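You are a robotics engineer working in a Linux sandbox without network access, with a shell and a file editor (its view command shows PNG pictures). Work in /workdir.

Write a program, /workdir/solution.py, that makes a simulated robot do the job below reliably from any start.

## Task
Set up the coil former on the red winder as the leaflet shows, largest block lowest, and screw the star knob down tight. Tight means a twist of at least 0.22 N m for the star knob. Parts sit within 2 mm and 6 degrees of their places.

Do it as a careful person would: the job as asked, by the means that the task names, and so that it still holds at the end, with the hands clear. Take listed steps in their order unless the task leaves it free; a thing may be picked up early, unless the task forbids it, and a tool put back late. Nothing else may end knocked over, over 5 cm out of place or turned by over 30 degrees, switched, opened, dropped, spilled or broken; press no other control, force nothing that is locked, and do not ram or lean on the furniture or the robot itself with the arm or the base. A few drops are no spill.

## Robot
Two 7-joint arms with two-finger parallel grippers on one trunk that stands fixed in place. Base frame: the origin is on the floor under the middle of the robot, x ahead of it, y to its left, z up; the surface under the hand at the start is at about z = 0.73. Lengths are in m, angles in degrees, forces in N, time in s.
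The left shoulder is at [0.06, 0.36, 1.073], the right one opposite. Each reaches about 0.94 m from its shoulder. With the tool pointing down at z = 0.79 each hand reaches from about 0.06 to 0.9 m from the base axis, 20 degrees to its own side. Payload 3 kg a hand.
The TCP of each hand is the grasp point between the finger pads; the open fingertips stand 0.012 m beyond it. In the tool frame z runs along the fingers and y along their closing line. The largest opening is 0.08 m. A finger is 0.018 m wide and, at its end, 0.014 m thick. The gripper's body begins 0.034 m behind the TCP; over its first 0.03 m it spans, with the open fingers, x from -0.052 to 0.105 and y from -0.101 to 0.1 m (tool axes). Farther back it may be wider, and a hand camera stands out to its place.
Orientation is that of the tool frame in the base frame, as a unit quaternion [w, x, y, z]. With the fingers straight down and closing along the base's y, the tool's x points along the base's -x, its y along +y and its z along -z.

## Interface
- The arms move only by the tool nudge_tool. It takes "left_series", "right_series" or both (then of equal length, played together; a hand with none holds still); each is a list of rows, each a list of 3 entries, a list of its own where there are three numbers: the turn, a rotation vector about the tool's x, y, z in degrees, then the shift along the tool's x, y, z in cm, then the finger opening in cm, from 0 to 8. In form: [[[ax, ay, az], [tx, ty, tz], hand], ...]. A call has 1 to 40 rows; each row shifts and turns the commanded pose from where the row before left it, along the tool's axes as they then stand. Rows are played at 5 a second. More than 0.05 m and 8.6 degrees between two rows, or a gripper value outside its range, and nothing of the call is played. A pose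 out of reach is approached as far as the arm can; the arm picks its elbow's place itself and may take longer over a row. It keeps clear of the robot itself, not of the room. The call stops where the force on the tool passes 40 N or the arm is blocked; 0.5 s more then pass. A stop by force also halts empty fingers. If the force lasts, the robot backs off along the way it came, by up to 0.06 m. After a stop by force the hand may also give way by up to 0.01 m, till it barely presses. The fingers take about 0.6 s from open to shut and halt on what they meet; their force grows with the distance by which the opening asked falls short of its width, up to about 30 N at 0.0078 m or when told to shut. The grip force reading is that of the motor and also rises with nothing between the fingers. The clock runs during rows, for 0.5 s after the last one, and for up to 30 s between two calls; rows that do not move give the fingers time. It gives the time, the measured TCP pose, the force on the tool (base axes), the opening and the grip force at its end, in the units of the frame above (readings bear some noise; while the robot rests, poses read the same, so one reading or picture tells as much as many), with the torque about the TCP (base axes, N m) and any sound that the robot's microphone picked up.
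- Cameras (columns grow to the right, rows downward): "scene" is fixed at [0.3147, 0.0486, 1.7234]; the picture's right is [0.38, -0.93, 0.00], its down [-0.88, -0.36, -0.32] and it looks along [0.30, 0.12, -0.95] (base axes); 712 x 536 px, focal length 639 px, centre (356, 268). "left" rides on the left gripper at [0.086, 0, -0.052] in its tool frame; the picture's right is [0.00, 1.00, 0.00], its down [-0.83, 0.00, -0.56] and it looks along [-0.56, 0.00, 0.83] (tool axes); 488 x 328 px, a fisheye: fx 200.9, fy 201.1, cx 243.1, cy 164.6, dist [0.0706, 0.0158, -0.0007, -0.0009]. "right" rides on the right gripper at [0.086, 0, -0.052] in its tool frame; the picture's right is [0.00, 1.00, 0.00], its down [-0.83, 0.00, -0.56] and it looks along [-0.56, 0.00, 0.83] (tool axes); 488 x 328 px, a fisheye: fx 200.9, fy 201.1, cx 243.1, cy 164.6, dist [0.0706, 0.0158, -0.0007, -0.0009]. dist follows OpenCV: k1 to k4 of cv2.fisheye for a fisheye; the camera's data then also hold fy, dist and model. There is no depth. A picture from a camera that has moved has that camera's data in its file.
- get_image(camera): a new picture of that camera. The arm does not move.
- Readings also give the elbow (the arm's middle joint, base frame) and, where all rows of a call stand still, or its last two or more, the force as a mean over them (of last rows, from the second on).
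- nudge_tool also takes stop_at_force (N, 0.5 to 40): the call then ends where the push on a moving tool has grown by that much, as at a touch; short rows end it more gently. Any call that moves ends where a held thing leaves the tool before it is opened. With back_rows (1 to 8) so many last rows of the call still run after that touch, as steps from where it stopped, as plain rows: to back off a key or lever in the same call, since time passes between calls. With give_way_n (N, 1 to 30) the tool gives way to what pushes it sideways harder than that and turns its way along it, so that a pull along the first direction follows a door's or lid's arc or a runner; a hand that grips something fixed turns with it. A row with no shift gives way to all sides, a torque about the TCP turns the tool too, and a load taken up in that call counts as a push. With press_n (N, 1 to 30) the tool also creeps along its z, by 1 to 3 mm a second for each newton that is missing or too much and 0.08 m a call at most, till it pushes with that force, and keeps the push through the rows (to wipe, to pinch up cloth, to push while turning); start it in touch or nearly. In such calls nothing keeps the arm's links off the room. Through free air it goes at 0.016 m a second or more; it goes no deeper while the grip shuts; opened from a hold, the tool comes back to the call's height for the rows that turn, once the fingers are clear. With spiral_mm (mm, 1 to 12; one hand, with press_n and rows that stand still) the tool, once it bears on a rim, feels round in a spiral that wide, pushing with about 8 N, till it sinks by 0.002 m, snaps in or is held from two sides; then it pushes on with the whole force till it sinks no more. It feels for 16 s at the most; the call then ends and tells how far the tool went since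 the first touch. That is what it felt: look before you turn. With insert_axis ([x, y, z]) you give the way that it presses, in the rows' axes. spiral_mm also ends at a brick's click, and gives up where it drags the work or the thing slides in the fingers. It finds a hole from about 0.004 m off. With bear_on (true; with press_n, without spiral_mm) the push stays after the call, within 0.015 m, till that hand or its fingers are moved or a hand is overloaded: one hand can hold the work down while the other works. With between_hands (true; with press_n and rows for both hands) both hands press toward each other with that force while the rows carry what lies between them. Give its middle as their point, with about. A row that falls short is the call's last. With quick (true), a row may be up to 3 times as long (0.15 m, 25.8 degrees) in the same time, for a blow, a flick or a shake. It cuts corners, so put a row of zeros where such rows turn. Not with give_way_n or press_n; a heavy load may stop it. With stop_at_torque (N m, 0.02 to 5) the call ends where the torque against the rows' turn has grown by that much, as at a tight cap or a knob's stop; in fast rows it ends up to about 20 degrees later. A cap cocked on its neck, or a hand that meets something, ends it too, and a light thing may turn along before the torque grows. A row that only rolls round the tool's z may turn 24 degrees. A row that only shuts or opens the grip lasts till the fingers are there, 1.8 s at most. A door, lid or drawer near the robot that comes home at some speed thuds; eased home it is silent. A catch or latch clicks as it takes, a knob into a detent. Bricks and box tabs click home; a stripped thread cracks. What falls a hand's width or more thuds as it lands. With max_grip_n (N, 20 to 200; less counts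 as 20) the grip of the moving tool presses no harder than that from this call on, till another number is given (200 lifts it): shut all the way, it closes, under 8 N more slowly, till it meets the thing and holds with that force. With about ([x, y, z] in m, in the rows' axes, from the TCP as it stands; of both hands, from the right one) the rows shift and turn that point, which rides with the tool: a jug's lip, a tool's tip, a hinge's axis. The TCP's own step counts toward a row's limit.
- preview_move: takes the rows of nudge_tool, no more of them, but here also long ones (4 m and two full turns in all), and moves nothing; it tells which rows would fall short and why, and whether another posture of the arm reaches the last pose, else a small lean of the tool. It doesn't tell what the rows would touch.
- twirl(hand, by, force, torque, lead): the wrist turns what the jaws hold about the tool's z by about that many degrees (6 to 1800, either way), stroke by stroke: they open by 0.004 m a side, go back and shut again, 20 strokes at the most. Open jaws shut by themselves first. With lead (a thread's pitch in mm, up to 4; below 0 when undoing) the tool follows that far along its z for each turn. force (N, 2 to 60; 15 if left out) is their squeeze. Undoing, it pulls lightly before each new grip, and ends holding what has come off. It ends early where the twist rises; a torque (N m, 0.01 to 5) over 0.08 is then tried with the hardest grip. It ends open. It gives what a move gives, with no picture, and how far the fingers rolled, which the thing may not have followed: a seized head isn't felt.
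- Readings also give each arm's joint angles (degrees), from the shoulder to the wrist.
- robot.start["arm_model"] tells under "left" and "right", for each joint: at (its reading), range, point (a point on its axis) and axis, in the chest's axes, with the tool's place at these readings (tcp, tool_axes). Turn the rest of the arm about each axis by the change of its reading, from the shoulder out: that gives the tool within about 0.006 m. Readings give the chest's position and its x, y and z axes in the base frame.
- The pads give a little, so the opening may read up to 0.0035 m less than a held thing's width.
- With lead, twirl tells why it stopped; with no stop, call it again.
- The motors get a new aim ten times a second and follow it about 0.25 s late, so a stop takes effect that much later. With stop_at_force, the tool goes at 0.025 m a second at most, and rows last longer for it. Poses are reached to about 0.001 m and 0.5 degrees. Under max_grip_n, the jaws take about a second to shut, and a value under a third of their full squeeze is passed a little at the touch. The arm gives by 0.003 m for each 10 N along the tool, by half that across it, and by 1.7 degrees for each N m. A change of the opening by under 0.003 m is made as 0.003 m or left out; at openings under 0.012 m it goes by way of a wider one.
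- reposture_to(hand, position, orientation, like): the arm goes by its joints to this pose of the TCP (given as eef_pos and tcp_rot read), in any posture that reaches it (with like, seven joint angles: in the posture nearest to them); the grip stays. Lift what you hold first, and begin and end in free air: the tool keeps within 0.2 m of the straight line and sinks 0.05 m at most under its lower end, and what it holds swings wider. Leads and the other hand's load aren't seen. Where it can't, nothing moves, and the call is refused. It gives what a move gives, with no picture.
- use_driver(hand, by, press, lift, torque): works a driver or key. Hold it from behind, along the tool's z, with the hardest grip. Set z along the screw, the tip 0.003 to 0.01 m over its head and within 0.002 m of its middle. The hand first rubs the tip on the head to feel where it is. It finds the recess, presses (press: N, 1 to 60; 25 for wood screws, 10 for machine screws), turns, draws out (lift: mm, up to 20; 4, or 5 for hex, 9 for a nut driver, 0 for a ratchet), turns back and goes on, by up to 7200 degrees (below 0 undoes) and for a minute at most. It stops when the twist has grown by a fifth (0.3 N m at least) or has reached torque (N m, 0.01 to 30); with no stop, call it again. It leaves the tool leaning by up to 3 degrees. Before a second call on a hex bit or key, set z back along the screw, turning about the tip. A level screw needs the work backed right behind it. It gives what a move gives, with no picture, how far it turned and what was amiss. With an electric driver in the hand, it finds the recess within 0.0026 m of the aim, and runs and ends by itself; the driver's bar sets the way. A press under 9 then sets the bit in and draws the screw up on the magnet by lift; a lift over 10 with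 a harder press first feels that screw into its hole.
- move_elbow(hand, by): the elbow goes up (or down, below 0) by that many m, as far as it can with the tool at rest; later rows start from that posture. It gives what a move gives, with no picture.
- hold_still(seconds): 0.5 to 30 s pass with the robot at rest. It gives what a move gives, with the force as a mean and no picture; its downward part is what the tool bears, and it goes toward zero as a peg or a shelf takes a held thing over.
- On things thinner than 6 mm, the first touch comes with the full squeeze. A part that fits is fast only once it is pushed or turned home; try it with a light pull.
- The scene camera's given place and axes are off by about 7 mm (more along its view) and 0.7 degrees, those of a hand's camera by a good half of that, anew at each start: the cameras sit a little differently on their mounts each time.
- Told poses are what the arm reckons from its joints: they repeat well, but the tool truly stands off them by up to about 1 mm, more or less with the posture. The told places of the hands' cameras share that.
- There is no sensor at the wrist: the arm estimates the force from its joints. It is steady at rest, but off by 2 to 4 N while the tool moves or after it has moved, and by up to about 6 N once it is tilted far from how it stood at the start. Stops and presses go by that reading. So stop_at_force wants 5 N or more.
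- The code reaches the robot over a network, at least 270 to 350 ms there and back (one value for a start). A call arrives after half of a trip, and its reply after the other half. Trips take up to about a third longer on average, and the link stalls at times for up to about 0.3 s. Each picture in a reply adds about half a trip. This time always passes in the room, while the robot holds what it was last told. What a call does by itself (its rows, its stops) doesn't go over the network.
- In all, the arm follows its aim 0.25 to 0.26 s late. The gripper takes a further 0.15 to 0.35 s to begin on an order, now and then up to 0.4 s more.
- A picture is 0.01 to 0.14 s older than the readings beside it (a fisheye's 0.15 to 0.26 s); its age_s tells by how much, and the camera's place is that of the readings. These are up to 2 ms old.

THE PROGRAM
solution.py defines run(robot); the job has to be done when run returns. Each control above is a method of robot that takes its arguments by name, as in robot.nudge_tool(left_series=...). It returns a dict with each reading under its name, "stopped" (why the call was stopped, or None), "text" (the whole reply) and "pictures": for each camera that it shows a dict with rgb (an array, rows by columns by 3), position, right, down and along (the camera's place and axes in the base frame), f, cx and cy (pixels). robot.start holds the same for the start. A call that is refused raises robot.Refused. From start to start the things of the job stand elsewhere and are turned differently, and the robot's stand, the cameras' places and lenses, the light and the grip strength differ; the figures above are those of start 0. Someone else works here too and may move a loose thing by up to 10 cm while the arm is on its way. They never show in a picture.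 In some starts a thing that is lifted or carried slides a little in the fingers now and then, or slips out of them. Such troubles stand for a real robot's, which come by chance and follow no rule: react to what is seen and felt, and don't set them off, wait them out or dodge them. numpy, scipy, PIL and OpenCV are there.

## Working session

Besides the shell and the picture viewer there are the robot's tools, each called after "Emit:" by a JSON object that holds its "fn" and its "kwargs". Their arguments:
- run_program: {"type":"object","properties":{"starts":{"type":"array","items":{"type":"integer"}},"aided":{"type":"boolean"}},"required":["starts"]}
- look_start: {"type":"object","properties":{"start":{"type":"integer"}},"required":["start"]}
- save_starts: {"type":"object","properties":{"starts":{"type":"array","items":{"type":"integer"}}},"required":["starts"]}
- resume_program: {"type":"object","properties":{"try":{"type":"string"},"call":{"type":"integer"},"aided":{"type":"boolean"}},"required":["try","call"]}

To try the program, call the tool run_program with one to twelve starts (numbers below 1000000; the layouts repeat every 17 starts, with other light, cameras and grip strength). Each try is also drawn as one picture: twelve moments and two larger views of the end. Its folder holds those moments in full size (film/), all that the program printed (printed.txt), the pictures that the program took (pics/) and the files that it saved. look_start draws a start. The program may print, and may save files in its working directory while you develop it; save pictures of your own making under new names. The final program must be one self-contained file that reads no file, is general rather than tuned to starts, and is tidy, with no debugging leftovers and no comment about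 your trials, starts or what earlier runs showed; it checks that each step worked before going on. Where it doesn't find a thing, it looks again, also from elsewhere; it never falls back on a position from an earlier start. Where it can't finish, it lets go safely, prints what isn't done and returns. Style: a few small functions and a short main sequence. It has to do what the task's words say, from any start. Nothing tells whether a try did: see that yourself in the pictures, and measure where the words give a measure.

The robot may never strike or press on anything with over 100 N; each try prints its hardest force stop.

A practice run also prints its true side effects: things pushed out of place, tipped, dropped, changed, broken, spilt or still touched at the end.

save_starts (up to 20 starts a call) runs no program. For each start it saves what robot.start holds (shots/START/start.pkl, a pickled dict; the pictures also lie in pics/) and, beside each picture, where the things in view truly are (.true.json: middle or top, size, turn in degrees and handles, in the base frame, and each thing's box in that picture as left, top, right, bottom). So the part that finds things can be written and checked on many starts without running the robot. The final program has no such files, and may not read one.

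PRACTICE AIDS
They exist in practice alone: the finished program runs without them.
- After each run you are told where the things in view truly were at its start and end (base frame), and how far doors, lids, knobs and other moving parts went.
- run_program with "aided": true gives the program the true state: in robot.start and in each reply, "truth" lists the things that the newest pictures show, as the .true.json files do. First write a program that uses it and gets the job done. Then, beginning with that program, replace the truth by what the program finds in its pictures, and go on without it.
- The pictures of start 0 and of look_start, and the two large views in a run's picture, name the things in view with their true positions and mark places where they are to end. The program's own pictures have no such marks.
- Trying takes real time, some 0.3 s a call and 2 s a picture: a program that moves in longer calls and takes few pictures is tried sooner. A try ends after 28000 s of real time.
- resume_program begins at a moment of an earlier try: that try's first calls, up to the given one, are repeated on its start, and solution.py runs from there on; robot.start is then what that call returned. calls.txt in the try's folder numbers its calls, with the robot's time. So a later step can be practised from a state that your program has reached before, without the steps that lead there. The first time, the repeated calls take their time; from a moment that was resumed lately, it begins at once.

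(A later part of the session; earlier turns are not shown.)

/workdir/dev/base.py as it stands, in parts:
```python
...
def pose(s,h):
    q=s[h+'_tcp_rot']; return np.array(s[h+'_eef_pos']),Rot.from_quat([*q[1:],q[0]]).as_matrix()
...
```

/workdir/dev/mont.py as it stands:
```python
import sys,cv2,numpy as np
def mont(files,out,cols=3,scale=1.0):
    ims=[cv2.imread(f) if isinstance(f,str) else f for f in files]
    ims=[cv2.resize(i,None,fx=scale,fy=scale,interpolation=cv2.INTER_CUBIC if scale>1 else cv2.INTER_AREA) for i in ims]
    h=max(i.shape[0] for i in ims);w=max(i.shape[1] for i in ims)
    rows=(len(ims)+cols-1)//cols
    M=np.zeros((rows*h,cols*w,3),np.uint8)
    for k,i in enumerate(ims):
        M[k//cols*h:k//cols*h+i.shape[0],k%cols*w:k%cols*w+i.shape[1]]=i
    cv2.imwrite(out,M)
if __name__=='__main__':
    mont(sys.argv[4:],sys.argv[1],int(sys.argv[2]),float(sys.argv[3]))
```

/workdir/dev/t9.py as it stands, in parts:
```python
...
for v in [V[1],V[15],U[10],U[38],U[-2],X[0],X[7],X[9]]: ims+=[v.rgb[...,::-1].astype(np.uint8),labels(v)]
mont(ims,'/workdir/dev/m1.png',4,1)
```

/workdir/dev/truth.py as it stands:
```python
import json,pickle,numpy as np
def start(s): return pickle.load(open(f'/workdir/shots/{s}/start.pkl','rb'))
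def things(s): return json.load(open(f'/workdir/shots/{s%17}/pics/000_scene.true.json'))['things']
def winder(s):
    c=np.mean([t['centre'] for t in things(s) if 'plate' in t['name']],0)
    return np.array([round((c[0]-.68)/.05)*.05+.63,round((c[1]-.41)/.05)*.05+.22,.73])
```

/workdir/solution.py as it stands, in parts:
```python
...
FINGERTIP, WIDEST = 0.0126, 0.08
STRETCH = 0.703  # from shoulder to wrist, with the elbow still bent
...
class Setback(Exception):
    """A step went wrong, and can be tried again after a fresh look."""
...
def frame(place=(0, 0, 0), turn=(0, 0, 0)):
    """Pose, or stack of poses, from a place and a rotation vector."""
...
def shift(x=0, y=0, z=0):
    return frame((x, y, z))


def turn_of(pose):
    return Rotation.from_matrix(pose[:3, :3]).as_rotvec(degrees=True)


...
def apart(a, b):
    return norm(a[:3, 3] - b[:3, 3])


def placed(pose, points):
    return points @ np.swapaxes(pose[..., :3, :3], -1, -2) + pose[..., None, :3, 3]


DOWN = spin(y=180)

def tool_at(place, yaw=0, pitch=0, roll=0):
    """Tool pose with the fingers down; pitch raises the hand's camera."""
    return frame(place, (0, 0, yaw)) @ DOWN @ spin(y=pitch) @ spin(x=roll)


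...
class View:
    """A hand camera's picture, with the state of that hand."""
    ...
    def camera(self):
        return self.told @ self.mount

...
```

View /workdir/start0/pics/000_scene.png

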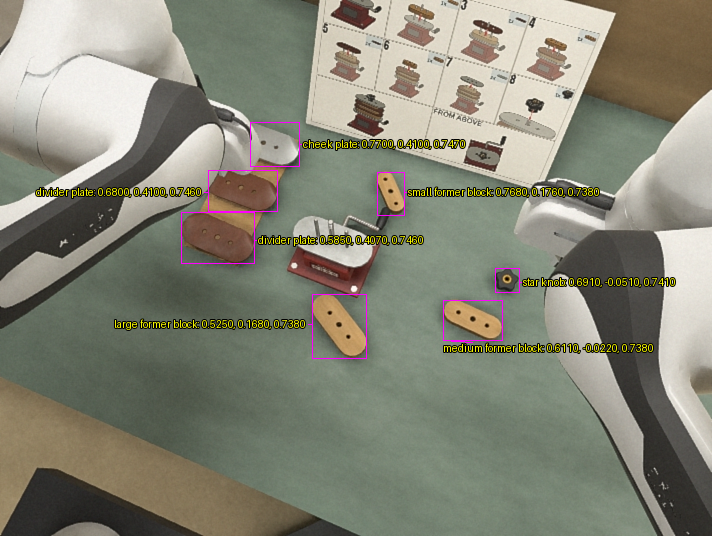

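```bash
cd /workdir && python3 - <<'E'
import sys; sys.path.insert(0,'dev')
from truth import *
import json
print(json.dumps(things(0),indent=0)[:1500].replace('\n',' '))
for s in range(17):
    st=start(s)
    print(s,'W',winder(s)[:2],'L',st['left_eef_pos'],'R',st['right_eef_pos'],st['chest position'])
    print('    ',[(t['name'].split()[0],t['centre'][:2],t['yaw']) for t in things(s)])
print(start(0).keys())
from mont import mont
mont([f'shots/{s}/pics/000_scene.png' for s in range(1,17)],'dev/m1.png',4,.68)
E
```

```text
[ { "name": "large former block", "centre": [ 0.525, 0.168, 0.738 ], "size": [ 0.112, 0.044, 0.016 ], "yaw": 59.0, "tilt": 0, "foot_top_z": [ 0.73, 0.746 ], "box": [ 312, 294, 366, 358 ] }, { "name": "divider plate", "centre": [ 0.585, 0.407, 0.746 ], "size": [ 0.128, 0.058, 0.004 ], "yaw": -93.0, "tilt": 0, "foot_top_z": [ 0.744, 0.748 ], "box": [ 181, 212, 254, 263 ] }, { "name": "medium former block", "centre": [ 0.611, -0.022, 0.738 ], "size": [ 0.094, 0.036, 0.016 ], "yaw": 86.0, "tilt": 0, "foot_top_z": [ 0.73, 0.746 ], "box": [ 443, 300, 502, 340 ] }, { "name": "divider plate", "centre": [ 0.68, 0.41, 0.746 ], "size": [ 0.128, 0.058, 0.004 ], "yaw": -90.0, "tilt": 0, "foot_top_z": [ 0.744, 0.748 ], "box": [ 208, 170, 277, 211 ] }, { "name": "small former block", "centre": [ 0.768, 0.176, 0.738 ], "size": [ 0.076, 0.028, 0.016 ], "yaw": 43.0, "tilt": 0, "foot_top_z": [ 0.73, 0.746 ], "box": [ 377, 172, 404, 215 ] }, { "name": "cheek plate", "centre": [ 0.77, 0.41, 0.747 ], "size": [ 0.128, 0.058, 0.006 ], "yaw": -90.0, "tilt": 0, "foot_top_z": [ 0.744, 0.75 ], "box": [ 250, 122, 299, 166 ] }, { "name": "star knob", "centre": [ 0.691, -0.051, 0.741 ], "size": [ 0.037, 0.035, 0.023 ], "yaw": 172.0, "tilt": 0, "foot_top_z": [ 0.73, 0.753 ], "box":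 [ 495, 268, 519, 292 ] } ]
0 W [0.63 0.22] L [0.5723, 0.3688, 1.0757] R [0.5791, -0.0981, 1.1426] [0.0002, 0.0, 1.0731]
     [('large', [0.525, 0.168], 59.0), ('divider', [0.585, 0.407], -93.0), ('medium', [0.611, -0.022], 86.0), ('divider', [0.68, 0.41], -90.0), ('small', [0.768, 0.176], 43.0), ('cheek', [0.77, 0.41], -90.0), ('star', [0.691, -0.051], 172.0)]
1 W [0.63 0.22] L [0.4465, 0.3058, 1.0714] R [0.6003, -0.0645, 1.1232] [-0.0, 0.0001, 1.0731]
     [('large', [0.754, 0.227], 101.0), ('divider', [0.59, 0.41], -90.0), ('medium', [0.748, 0.022], -100.0), ('divider', [0.685, 0.414], -86.0), ('small', [0.559, 0.235], 103.0), ('cheek', [0.764, 0.419], -91.0), ('star', [0.58, 0.14], -30.0)]
2 W [0.68 0.07] L [0.5384, 0.1579, 1.0876] R [0.5941, -0.2561, 1.1228] [0.0001, -0.0001, 1.0731]
     [('large', [0.781, -0.113], 81.0), ('divider', [0.64, 0.26], -90.0), ('medium', [0.764, 0.009], 85.0), ('divider', [0.722, 0.259], -90.0), ('small', [0.467, -0.158], 142.0), ('cheek', [0.82, 0.26], -90.0), ('star', [0.616, 0.005], 31.0)]
3 W [0.73 0.22] L [0.5761, 0.3831, 1.0921] R [0.5868, -0.0764, 1.1329] [-0.0, 0.0, 1.073]
     [('large', [0.63, 0.104], -8.0), ('divider', [0.69, 0.41], -90.0), ('medium', [0.861, 0.101], 24.0), ('divider', [0.785, 0.407], -91.0), ('small', [0.529, -0.01], -64.0), ('cheek', [0.874, 0.411], -93.0), ('star', [0.622, 0.196], 120.0)]
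4 W [0.68 0.22] L [0.5012, 0.2488, 1.0729] R [0.5026, -0.1892, 1.1074] [-0.0001, 0.0002, 1.0731]
     [('large', [0.564, 0.251], 38.0), ('divider', [0.64, 0.41], -90.0), ('medium', [0.66, 0.06], 14.0), ('divider', [0.721, 0.416], -89.0), ('small', [0.756, -0.136], 70.0), ('cheek', [0.82, 0.418], -76.0), ('star', [0.794, 0.084], -160.0)]
5 W [0.63 0.12] L [0.5115, 0.1782, 1.0779] R [0.5722, -0.301, 1.0843] [-0.0, -0.0, 1.0731]
     [('large', [0.674, -0.056], -107.0), ('divider', [0.59, 0.31], -90.0), ('medium', [0.502, 0.076], 2.0), ('divider', [0.686, 0.312], -88.0), ('small', [0.657, -0.21], 116.0), ('cheek', [0.77, 0.31], -90.0), ('star', [0.747, 0.083], -72.0)]
6 W [0.63 0.02] L [0.5474, 0.2574, 1.1418] R [0.6129, -0.2068, 1.1278] [-0.0001, 0.0001, 1.073]
     [('large', [0.735, -0.005], 108.0), ('divider', [0.59, 0.21], -90.0), ('medium', [0.46, 0.07], 42.0), ('divider', [0.68, 0.21], -90.0), ('small', [0.543, -0.136], 32.0), ('cheek', [0.771, 0.217], -91.0), ('star', [0.755, 0.111], 108.0)]
7 W [0.63 0.27] L [0.4327, 0.331, 1.034] R [0.5774, -0.1773, 1.1017] [-0.0, -0.0, 1.0729]
     [('large', [0.779, 0.272], -171.0), ('divider', [0.59, 0.46], -90.0), ('medium', [0.677, 0.134], 39.0), ('divider', [0.68, 0.46], -90.0), ('small', [0.774, 0.022], -65.0), ('cheek', [0.764, 0.469], -90.0), ('star', [0.646, 0.024], -68.0)]
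8 W [0.73 0.27] L [0.5211, 0.372, 1.0548] R [0.4078, -0.0474, 1.0557] [-0.0001, 0.0, 1.0729]
     [('large', [0.586, 0.342], 33.0), ('divider', [0.69, 0.46], -90.0), ('medium', [0.648, -0.014], 15.0), ('divider', [0.78, 0.453], -86.0), ('small', [0.673, 0.111], -142.0), ('cheek', [0.877, 0.468], -89.0), ('star', [0.569, 0.231], -166.0)]
9 W [0.63 0.12] L [0.5239, 0.2295, 1.1184] R [0.5725, -0.2285, 1.054] [0.0, 0.0, 1.073]
     [('large', [0.611, -0.209], -77.0), ('divider', [0.59, 0.31], -90.0), ('medium', [0.746, 0.057], 113.0), ('divider', [0.689, 0.316], -91.0), ('small', [0.688, -0.061], 126.0), ('cheek', [0.77, 0.31], -90.0), ('star', [0.477, 0.01], -178.0)]
10 W [0.73 0.22] L [0.5892, 0.2321, 1.0821] R [0.5096, -0.2066, 1.1029] [0.0001, -0.0001, 1.0729]
     [('large', [0.607, -0.15], 144.0), ('divider', [0.695, 0.414], -96.0), ('medium', [0.771, -0.015], 68.0), ('divider', [0.778, 0.416], -92.0), ('small', [0.726, 0.085], -142.0), ('cheek', [0.865, 0.405], -92.0), ('star', [0.665, -0.043], -73.0)]
11 W [0.68 0.12] L [0.5902, 0.2783, 1.0909] R [0.6532, -0.2123, 1.0944] [-0.0001, -0.0001, 1.073]
     [('large', [0.662, -0.031], -7.0), ('divider', [0.64, 0.31], -90.0), ('medium', [0.544, 0.234], -62.0), ('divider', [0.733, 0.314], -91.0), ('small', [0.762, -0.159], -1.0), ('cheek', [0.821, 0.309], -85.0), ('star', [0.799, 0.101], -92.0)]
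12 W [0.68 0.17] L [0.5177, 0.3381, 1.0664] R [0.4902, -0.1657, 1.0342] [0.0, 0.0002, 1.073]
     [('large', [0.806, 0.085], -165.0), ('divider', [0.643, 0.369], -89.0), ('medium', [0.586, 0.049], -51.0), ('divider', [0.722, 0.362], -86.0), ('small', [0.538, -0.143], 37.0), ('cheek', [0.813, 0.36], -87.0), ('star', [0.581, 0.153], -149.0)]
13 W [0.68 0.07] L [0.5248, 0.1037, 1.039] R [0.6033, -0.3209, 1.0944] [-0.0, 0.0002, 1.073]
     [('large', [0.495, -0.282], -56.0), ('divider', [0.638, 0.26], -92.0), ('medium', [0.683, -0.034], -152.0), ('divider', [0.723, 0.261], -91.0), ('small', [0.634, -0.175], -6.0), ('cheek', [0.821, 0.256], -86.0), ('star', [0.589, -0.039], 61.0)]
14 W [0.63 0.17] L [0.4992, 0.2194, 1.0969] R [0.6725, -0.173, 1.0916] [0.0001, -0.0, 1.0731]
     [('large', [0.773, 0.211], 22.0), ('divider', [0.59, 0.368], -89.0), ('medium', [0.713, -0.027], 133.0), ('divider', [0.688, 0.367], -86.0), ('small', [0.442, -0.09], 116.0), ('cheek', [0.772, 0.362], -89.0), ('star', [0.62, 0.009], -129.0)]
15 W [0.63 0.17] L [0.4821, 0.3072, 1.0612] R [0.5522, -0.2026, 1.0578] [-0.0001, -0.0, 1.0731]
     [('large', [0.599, 0.049], -83.0), ('divider', [0.594, 0.365], -89.0), ('medium', [0.451, 0.19], -11.0), ('divider', [0.691, 0.364], -92.0), ('small', [0.812, -0.099], 178.0), ('cheek', [0.775, 0.367], -93.0), ('star', [0.701, -0.021], 0.0)]
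16 W [0.63 0.12] L [0.5569, 0.2147, 1.0344] R [0.5875, -0.2872, 1.1086] [0.0001, -0.0001, 1.073]
     [('large', [0.759, 0.099], 6.0), ('divider', [0.59, 0.31], -90.0), ('medium', [0.599, -0.264], -90.0), ('divider', [0.689, 0.301], -87.0), ('small', [0.511, -0.074], 125.0), ('cheek', [0.77, 0.31], -90.0), ('star', [0.705, -0.078], -173.0)]
dict_keys(['stopped', 'text', 'time', 'left_eef_pos', 'left_tcp_rot', 'left_contact_force', 'left_moment', 'left_width', 'left_gripper_force', 'left_joint angles', 'left_elbow', 'right_eef_pos', 'right_tcp_rot', 'right_contact_force', 'right_moment', 'right_width', 'right_gripper_force', 'right_joint angles', 'right_elbow', 'chest position', 'chest axes', 'pictures', 'arm_model'])
```

View /workdir/dev/m1.png

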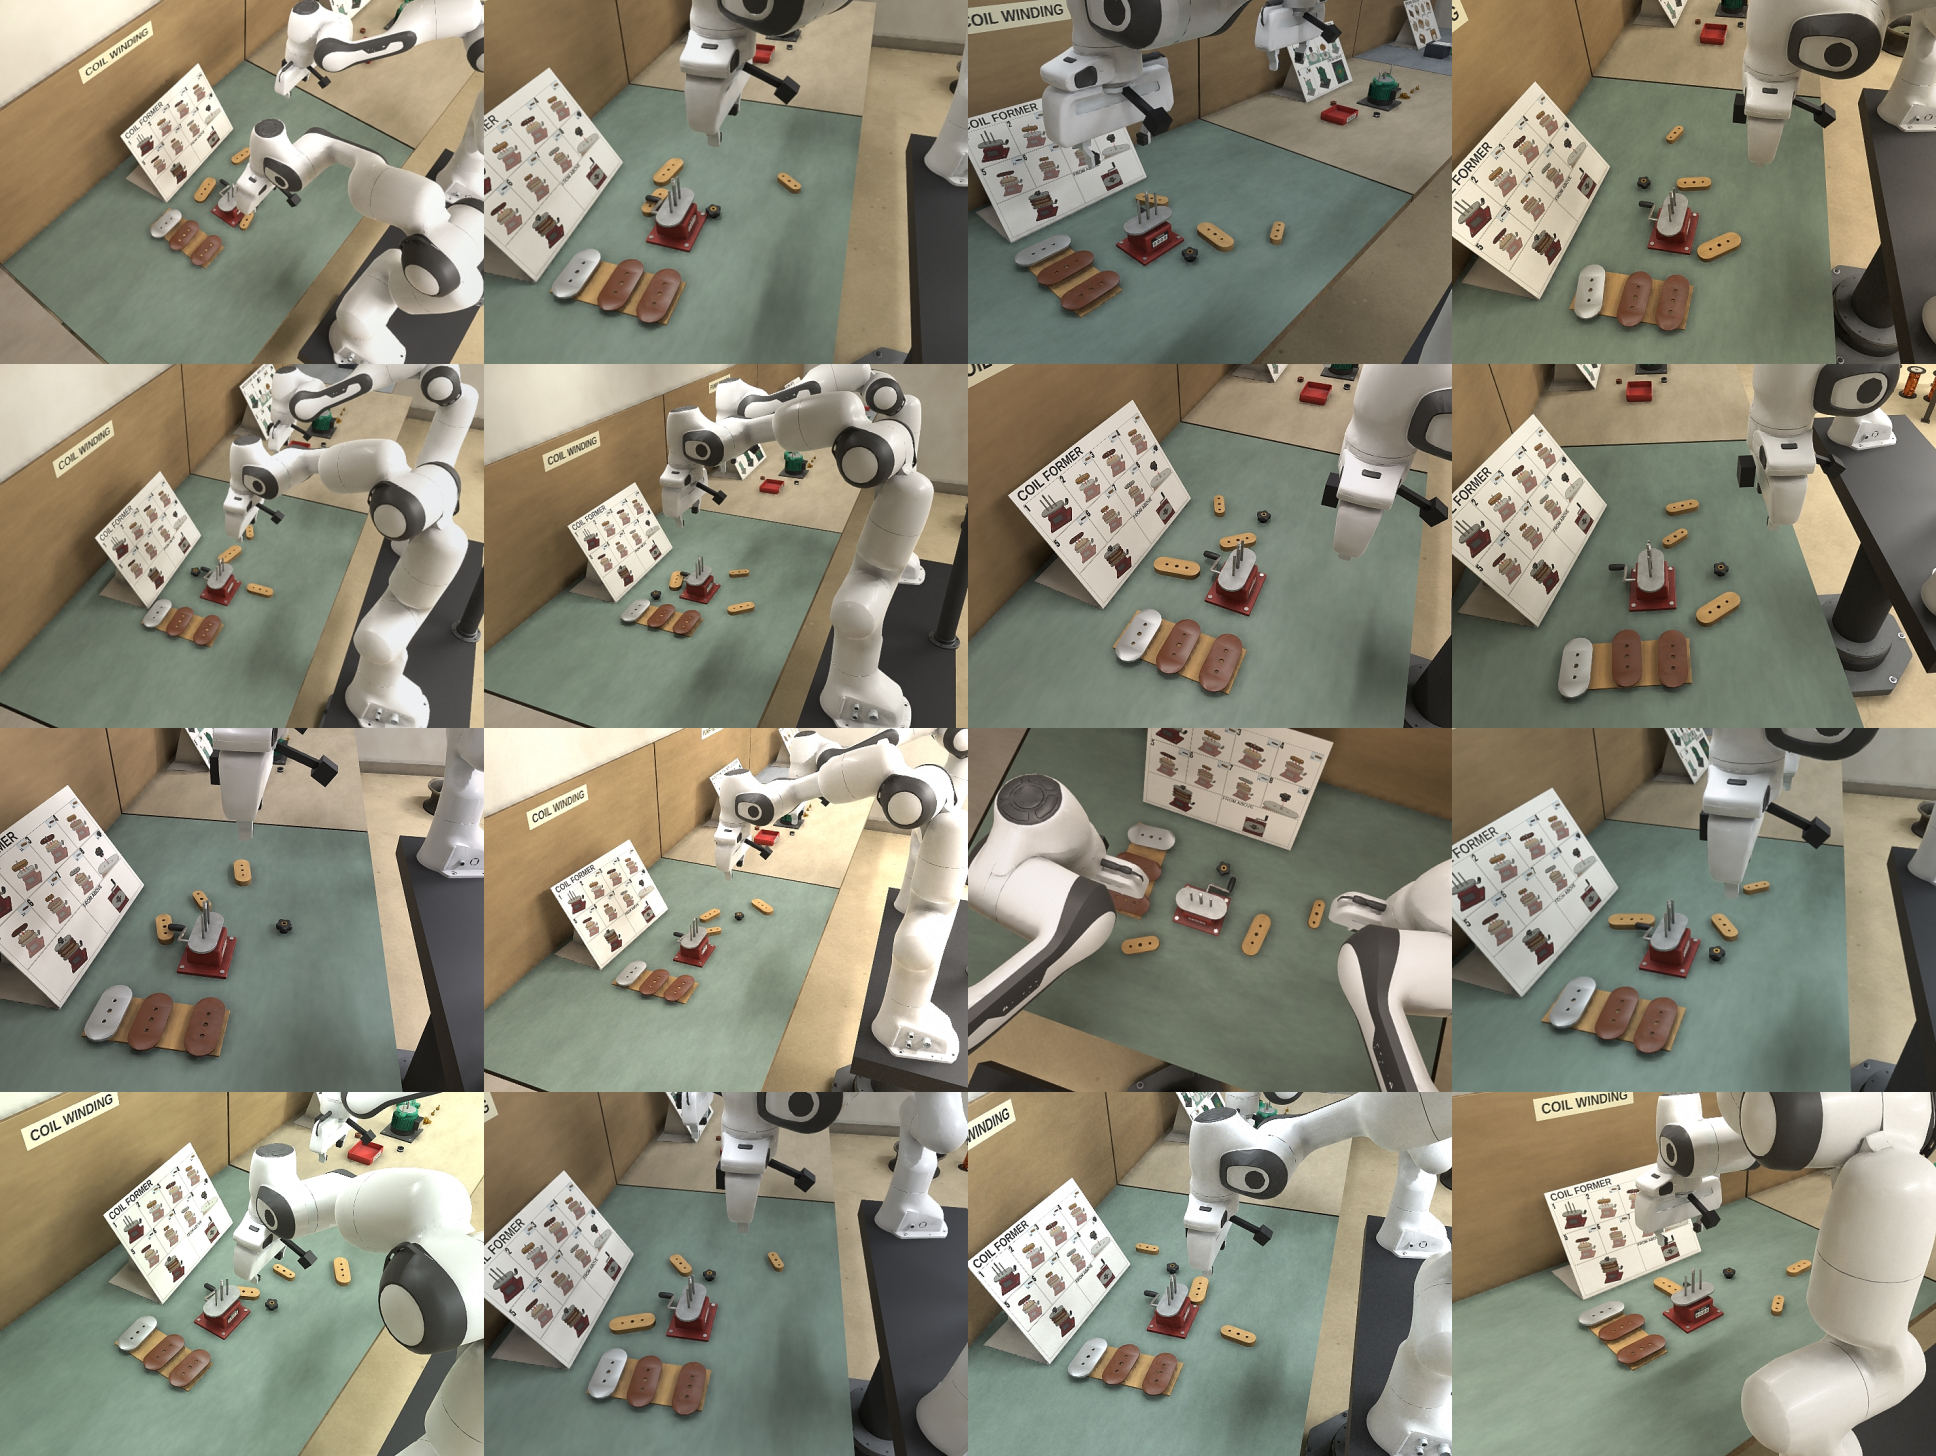

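```bash
cd /workdir && cp solution.py dev/p1_vision.py && cat > dev/p2_hand.py <<'E'


# ------------------------------------------------------------------- hands

class Hand:
    """One arm with its gripper and camera."""

    def __init__(self, robot, name):
        self.robot, self.name, self.reply = robot, name, robot.start
        self.side = 1 if name == "left" else -1
        self.shoulder = np.add(robot.start["chest position"], [0.06, 0.36 * self.side, 0])
        self.mount, self.opening = np.eye(4), WIDEST

    def reading(self, what):
        return self.reply[f"{self.name}_{what}"]

    @property
    def tool(self):
        turn = Rotation.from_quat(np.roll(self.reading("tcp_rot"), -1))
        return frame(self.reading("eef_pos"), turn.as_rotvec(degrees=True))

    def look(self):
        picture = self.robot.get_image(camera=self.name)["pictures"][self.name]
        return View(picture, self.mount, self.tool, self.reading("width"))

    def easy_yaw(self, pose):
        """The tool's yaw at that place with the wrist in the middle of its range."""
        x, y, _ = pose[:3, 3] - self.shoulder
        return np.degrees(np.arctan2(y, x)) - 45 * self.side

    def coordinates(self, pose):
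        """Place, yaw, pitch and roll as for tool_at, with the yaw in the wrist's range."""
        yaw, pitch, roll = Rotation.from_matrix((pose @ DOWN)[:3, :3]).as_euler("ZYX", degrees=True)
        easy = self.easy_yaw(pose)
        return np.r_[pose[:3, 3], easy + (yaw - easy + 180) % 360 - 180, pitch, -roll]

    def reaches(self, pose):
        x, y, z = placed(inv(pose), self.shoulder[None])[0]
        stretch = np.hypot(z + 0.207, np.hypot(x, y) - 0.088)
        return stretch < STRETCH and abs(self.coordinates(pose)[3] - self.easy_yaw(pose)) < 150

    def play(self, steps, **options):
        """Plays relative poses as rows; returns why the call was stopped, if it was."""
        rows = [[turn_of(step).tolist(), (100 * step[:3, 3]).tolist(), 100 * float(self.opening)] for step in steps]
        self.reply = self.robot.nudge_tool(**{f"{self.name}_series": rows}, **options)
        return self.reply["stopped"]

    def glide(self, goal, pace=1.0, **options):
        """Moves straight toward the goal; returns whether the tool got there."""
        a, b = self.coordinates(self.tool), self.coordinates(goal)
        count = int(max(norm((b - a)[:3]) / 0.045, abs(b - a)[3:].sum() / 8.4) / pace) + 1
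        path = [tool_at(c[:3], *c[3:]) for c in np.linspace(a, b, count + 1)]
        steps = [inv(before) @ after for before, after in zip(path, path[1:])] + [STILL]
        stopped = any(self.play(steps[i:i + 40], **options) for i in range(0, len(steps), 40))
        return not stopped and apart(self.tool, goal) < 0.008

    def move(self, goal, pace=1.0, **options):
        if not self.glide(goal, pace, **options):
            raise Setback(f"the {self.name} hand fell short: {self.reply['stopped'] or 'out of reach'}")

    def set_fingers(self, opening):
        self.opening = min(opening, WIDEST)
        self.play([STILL] * 4)
E
sed -i 's/^DOWN = spin(y=180)/STILL, DOWN = np.eye(4), spin(y=180)/' dev/p1_vision.py
cat > dev/shim.py <<'E'


# ---- development logging
import pickle as _pickle, time as _time, traceback as _tb
_run = run
class _Log:
    def __init__(s, r): s.r = r; s.start = r.start; s.Refused = r.Refused; s.f = open('log2.pkl', 'wb'); s.n = 0; s.put(('start', {}, r.start))
    def put(s, x): _pickle.dump(x, s.f); s.f.flush()
    def __getattr__(s, name):
        def call(**kw):
            s.n += 1
            try: out = getattr(s.r, name)(**kw)
            except s.Refused as e:
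                s.put((name, kw, str(e))); print('REFUSED', name, e); raise
            s.put((name, kw, out))
            if out.get('stopped') or out.get('sound'): print(f'   [{s.n} t={out.get("time")}] {name}:', out.get('stopped'), out.get('sound') or '')
            return out
        return call
def run(robot):
    t = _time.time(); log = _Log(robot)
    try: _run(log)
    except Exception: print(_tb.format_exc())
    print('calls', log.n, 'real', round(_time.time() - t), 'cpu', round(_time.process_time()))
E
cat > dev/collect.py <<'E'


def viewpoint(target, yaw, slant, distance):
    tool = tool_at(target, yaw, slant)
    return tool @ shift(0.4 * distance - 0.086, 0, -0.917 * distance + 0.052)


def run(robot):
    L, R = Hand(robot, "left"), Hand(robot, "right")
    print(R.glide(tool_at([0.35, -0.5, 1.05], 0)))
    T = {}
    for p, yaw in [([.5, .35, 1.0], 0), ([.5, .1, 1.0], 0), ([.48, -.1, 1.0], -20), ([.72, .25, 1.05], -90)]:
        print(L.glide(tool_at(p, yaw)), L.tool[:3, 3]); r = robot.get_image(camera="left")
        for t in r["truth"]: T[t["name"], round(t["centre"][0], 2)] = t
    c = np.mean([t['centre'] for t in T.values() if 'plate' in t['name']], 0)
    W = np.array([round((c[0] - .68) / .05) * .05 + .63, round((c[1] - .41) / .05) * .05 + .22, .73])
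    print(W, list(T))
    for yaw, pitch, z in [(-170, 0, .2), (-90, 0, .19), (-90, 25, .2), (0, -15, .2), (0, 25, .2), (70, 0, .2)]:
        g = tool_at(W + [0, 0, z], yaw, pitch)
        print(L.reaches(g), L.glide(g), L.coordinates(L.tool).round(3), L.reply["left_joint angles"]); L.look()
    for t in sorted(T.values(), key=lambda t: -t["centre"][1]):
        p = np.array(t["centre"]) + [0, 0, .19]
        while not L.reaches(tool_at(p, -30)): p[:2] += (L.shoulder - p)[:2] * .01
        print(t["name"], L.glide(tool_at(p, -30))); L.look()
E
cat dev/p1_vision.py dev/p2_hand.py dev/collect.py dev/shim.py > solution.py; python3 -c "
import solution as S, numpy as np
print(S.tool_at([0,0,0],0,25,0).round(2))"; df -h /workdir | tail -1
```

```text
[[-0.91  0.   -0.42  0.  ]
 [ 0.    1.    0.    0.  ]
 [ 0.42  0.   -0.91  0.  ]
 [ 0.    0.    0.    1.  ]]
/dev/vda        252G  1.6G   80G   2% /
```

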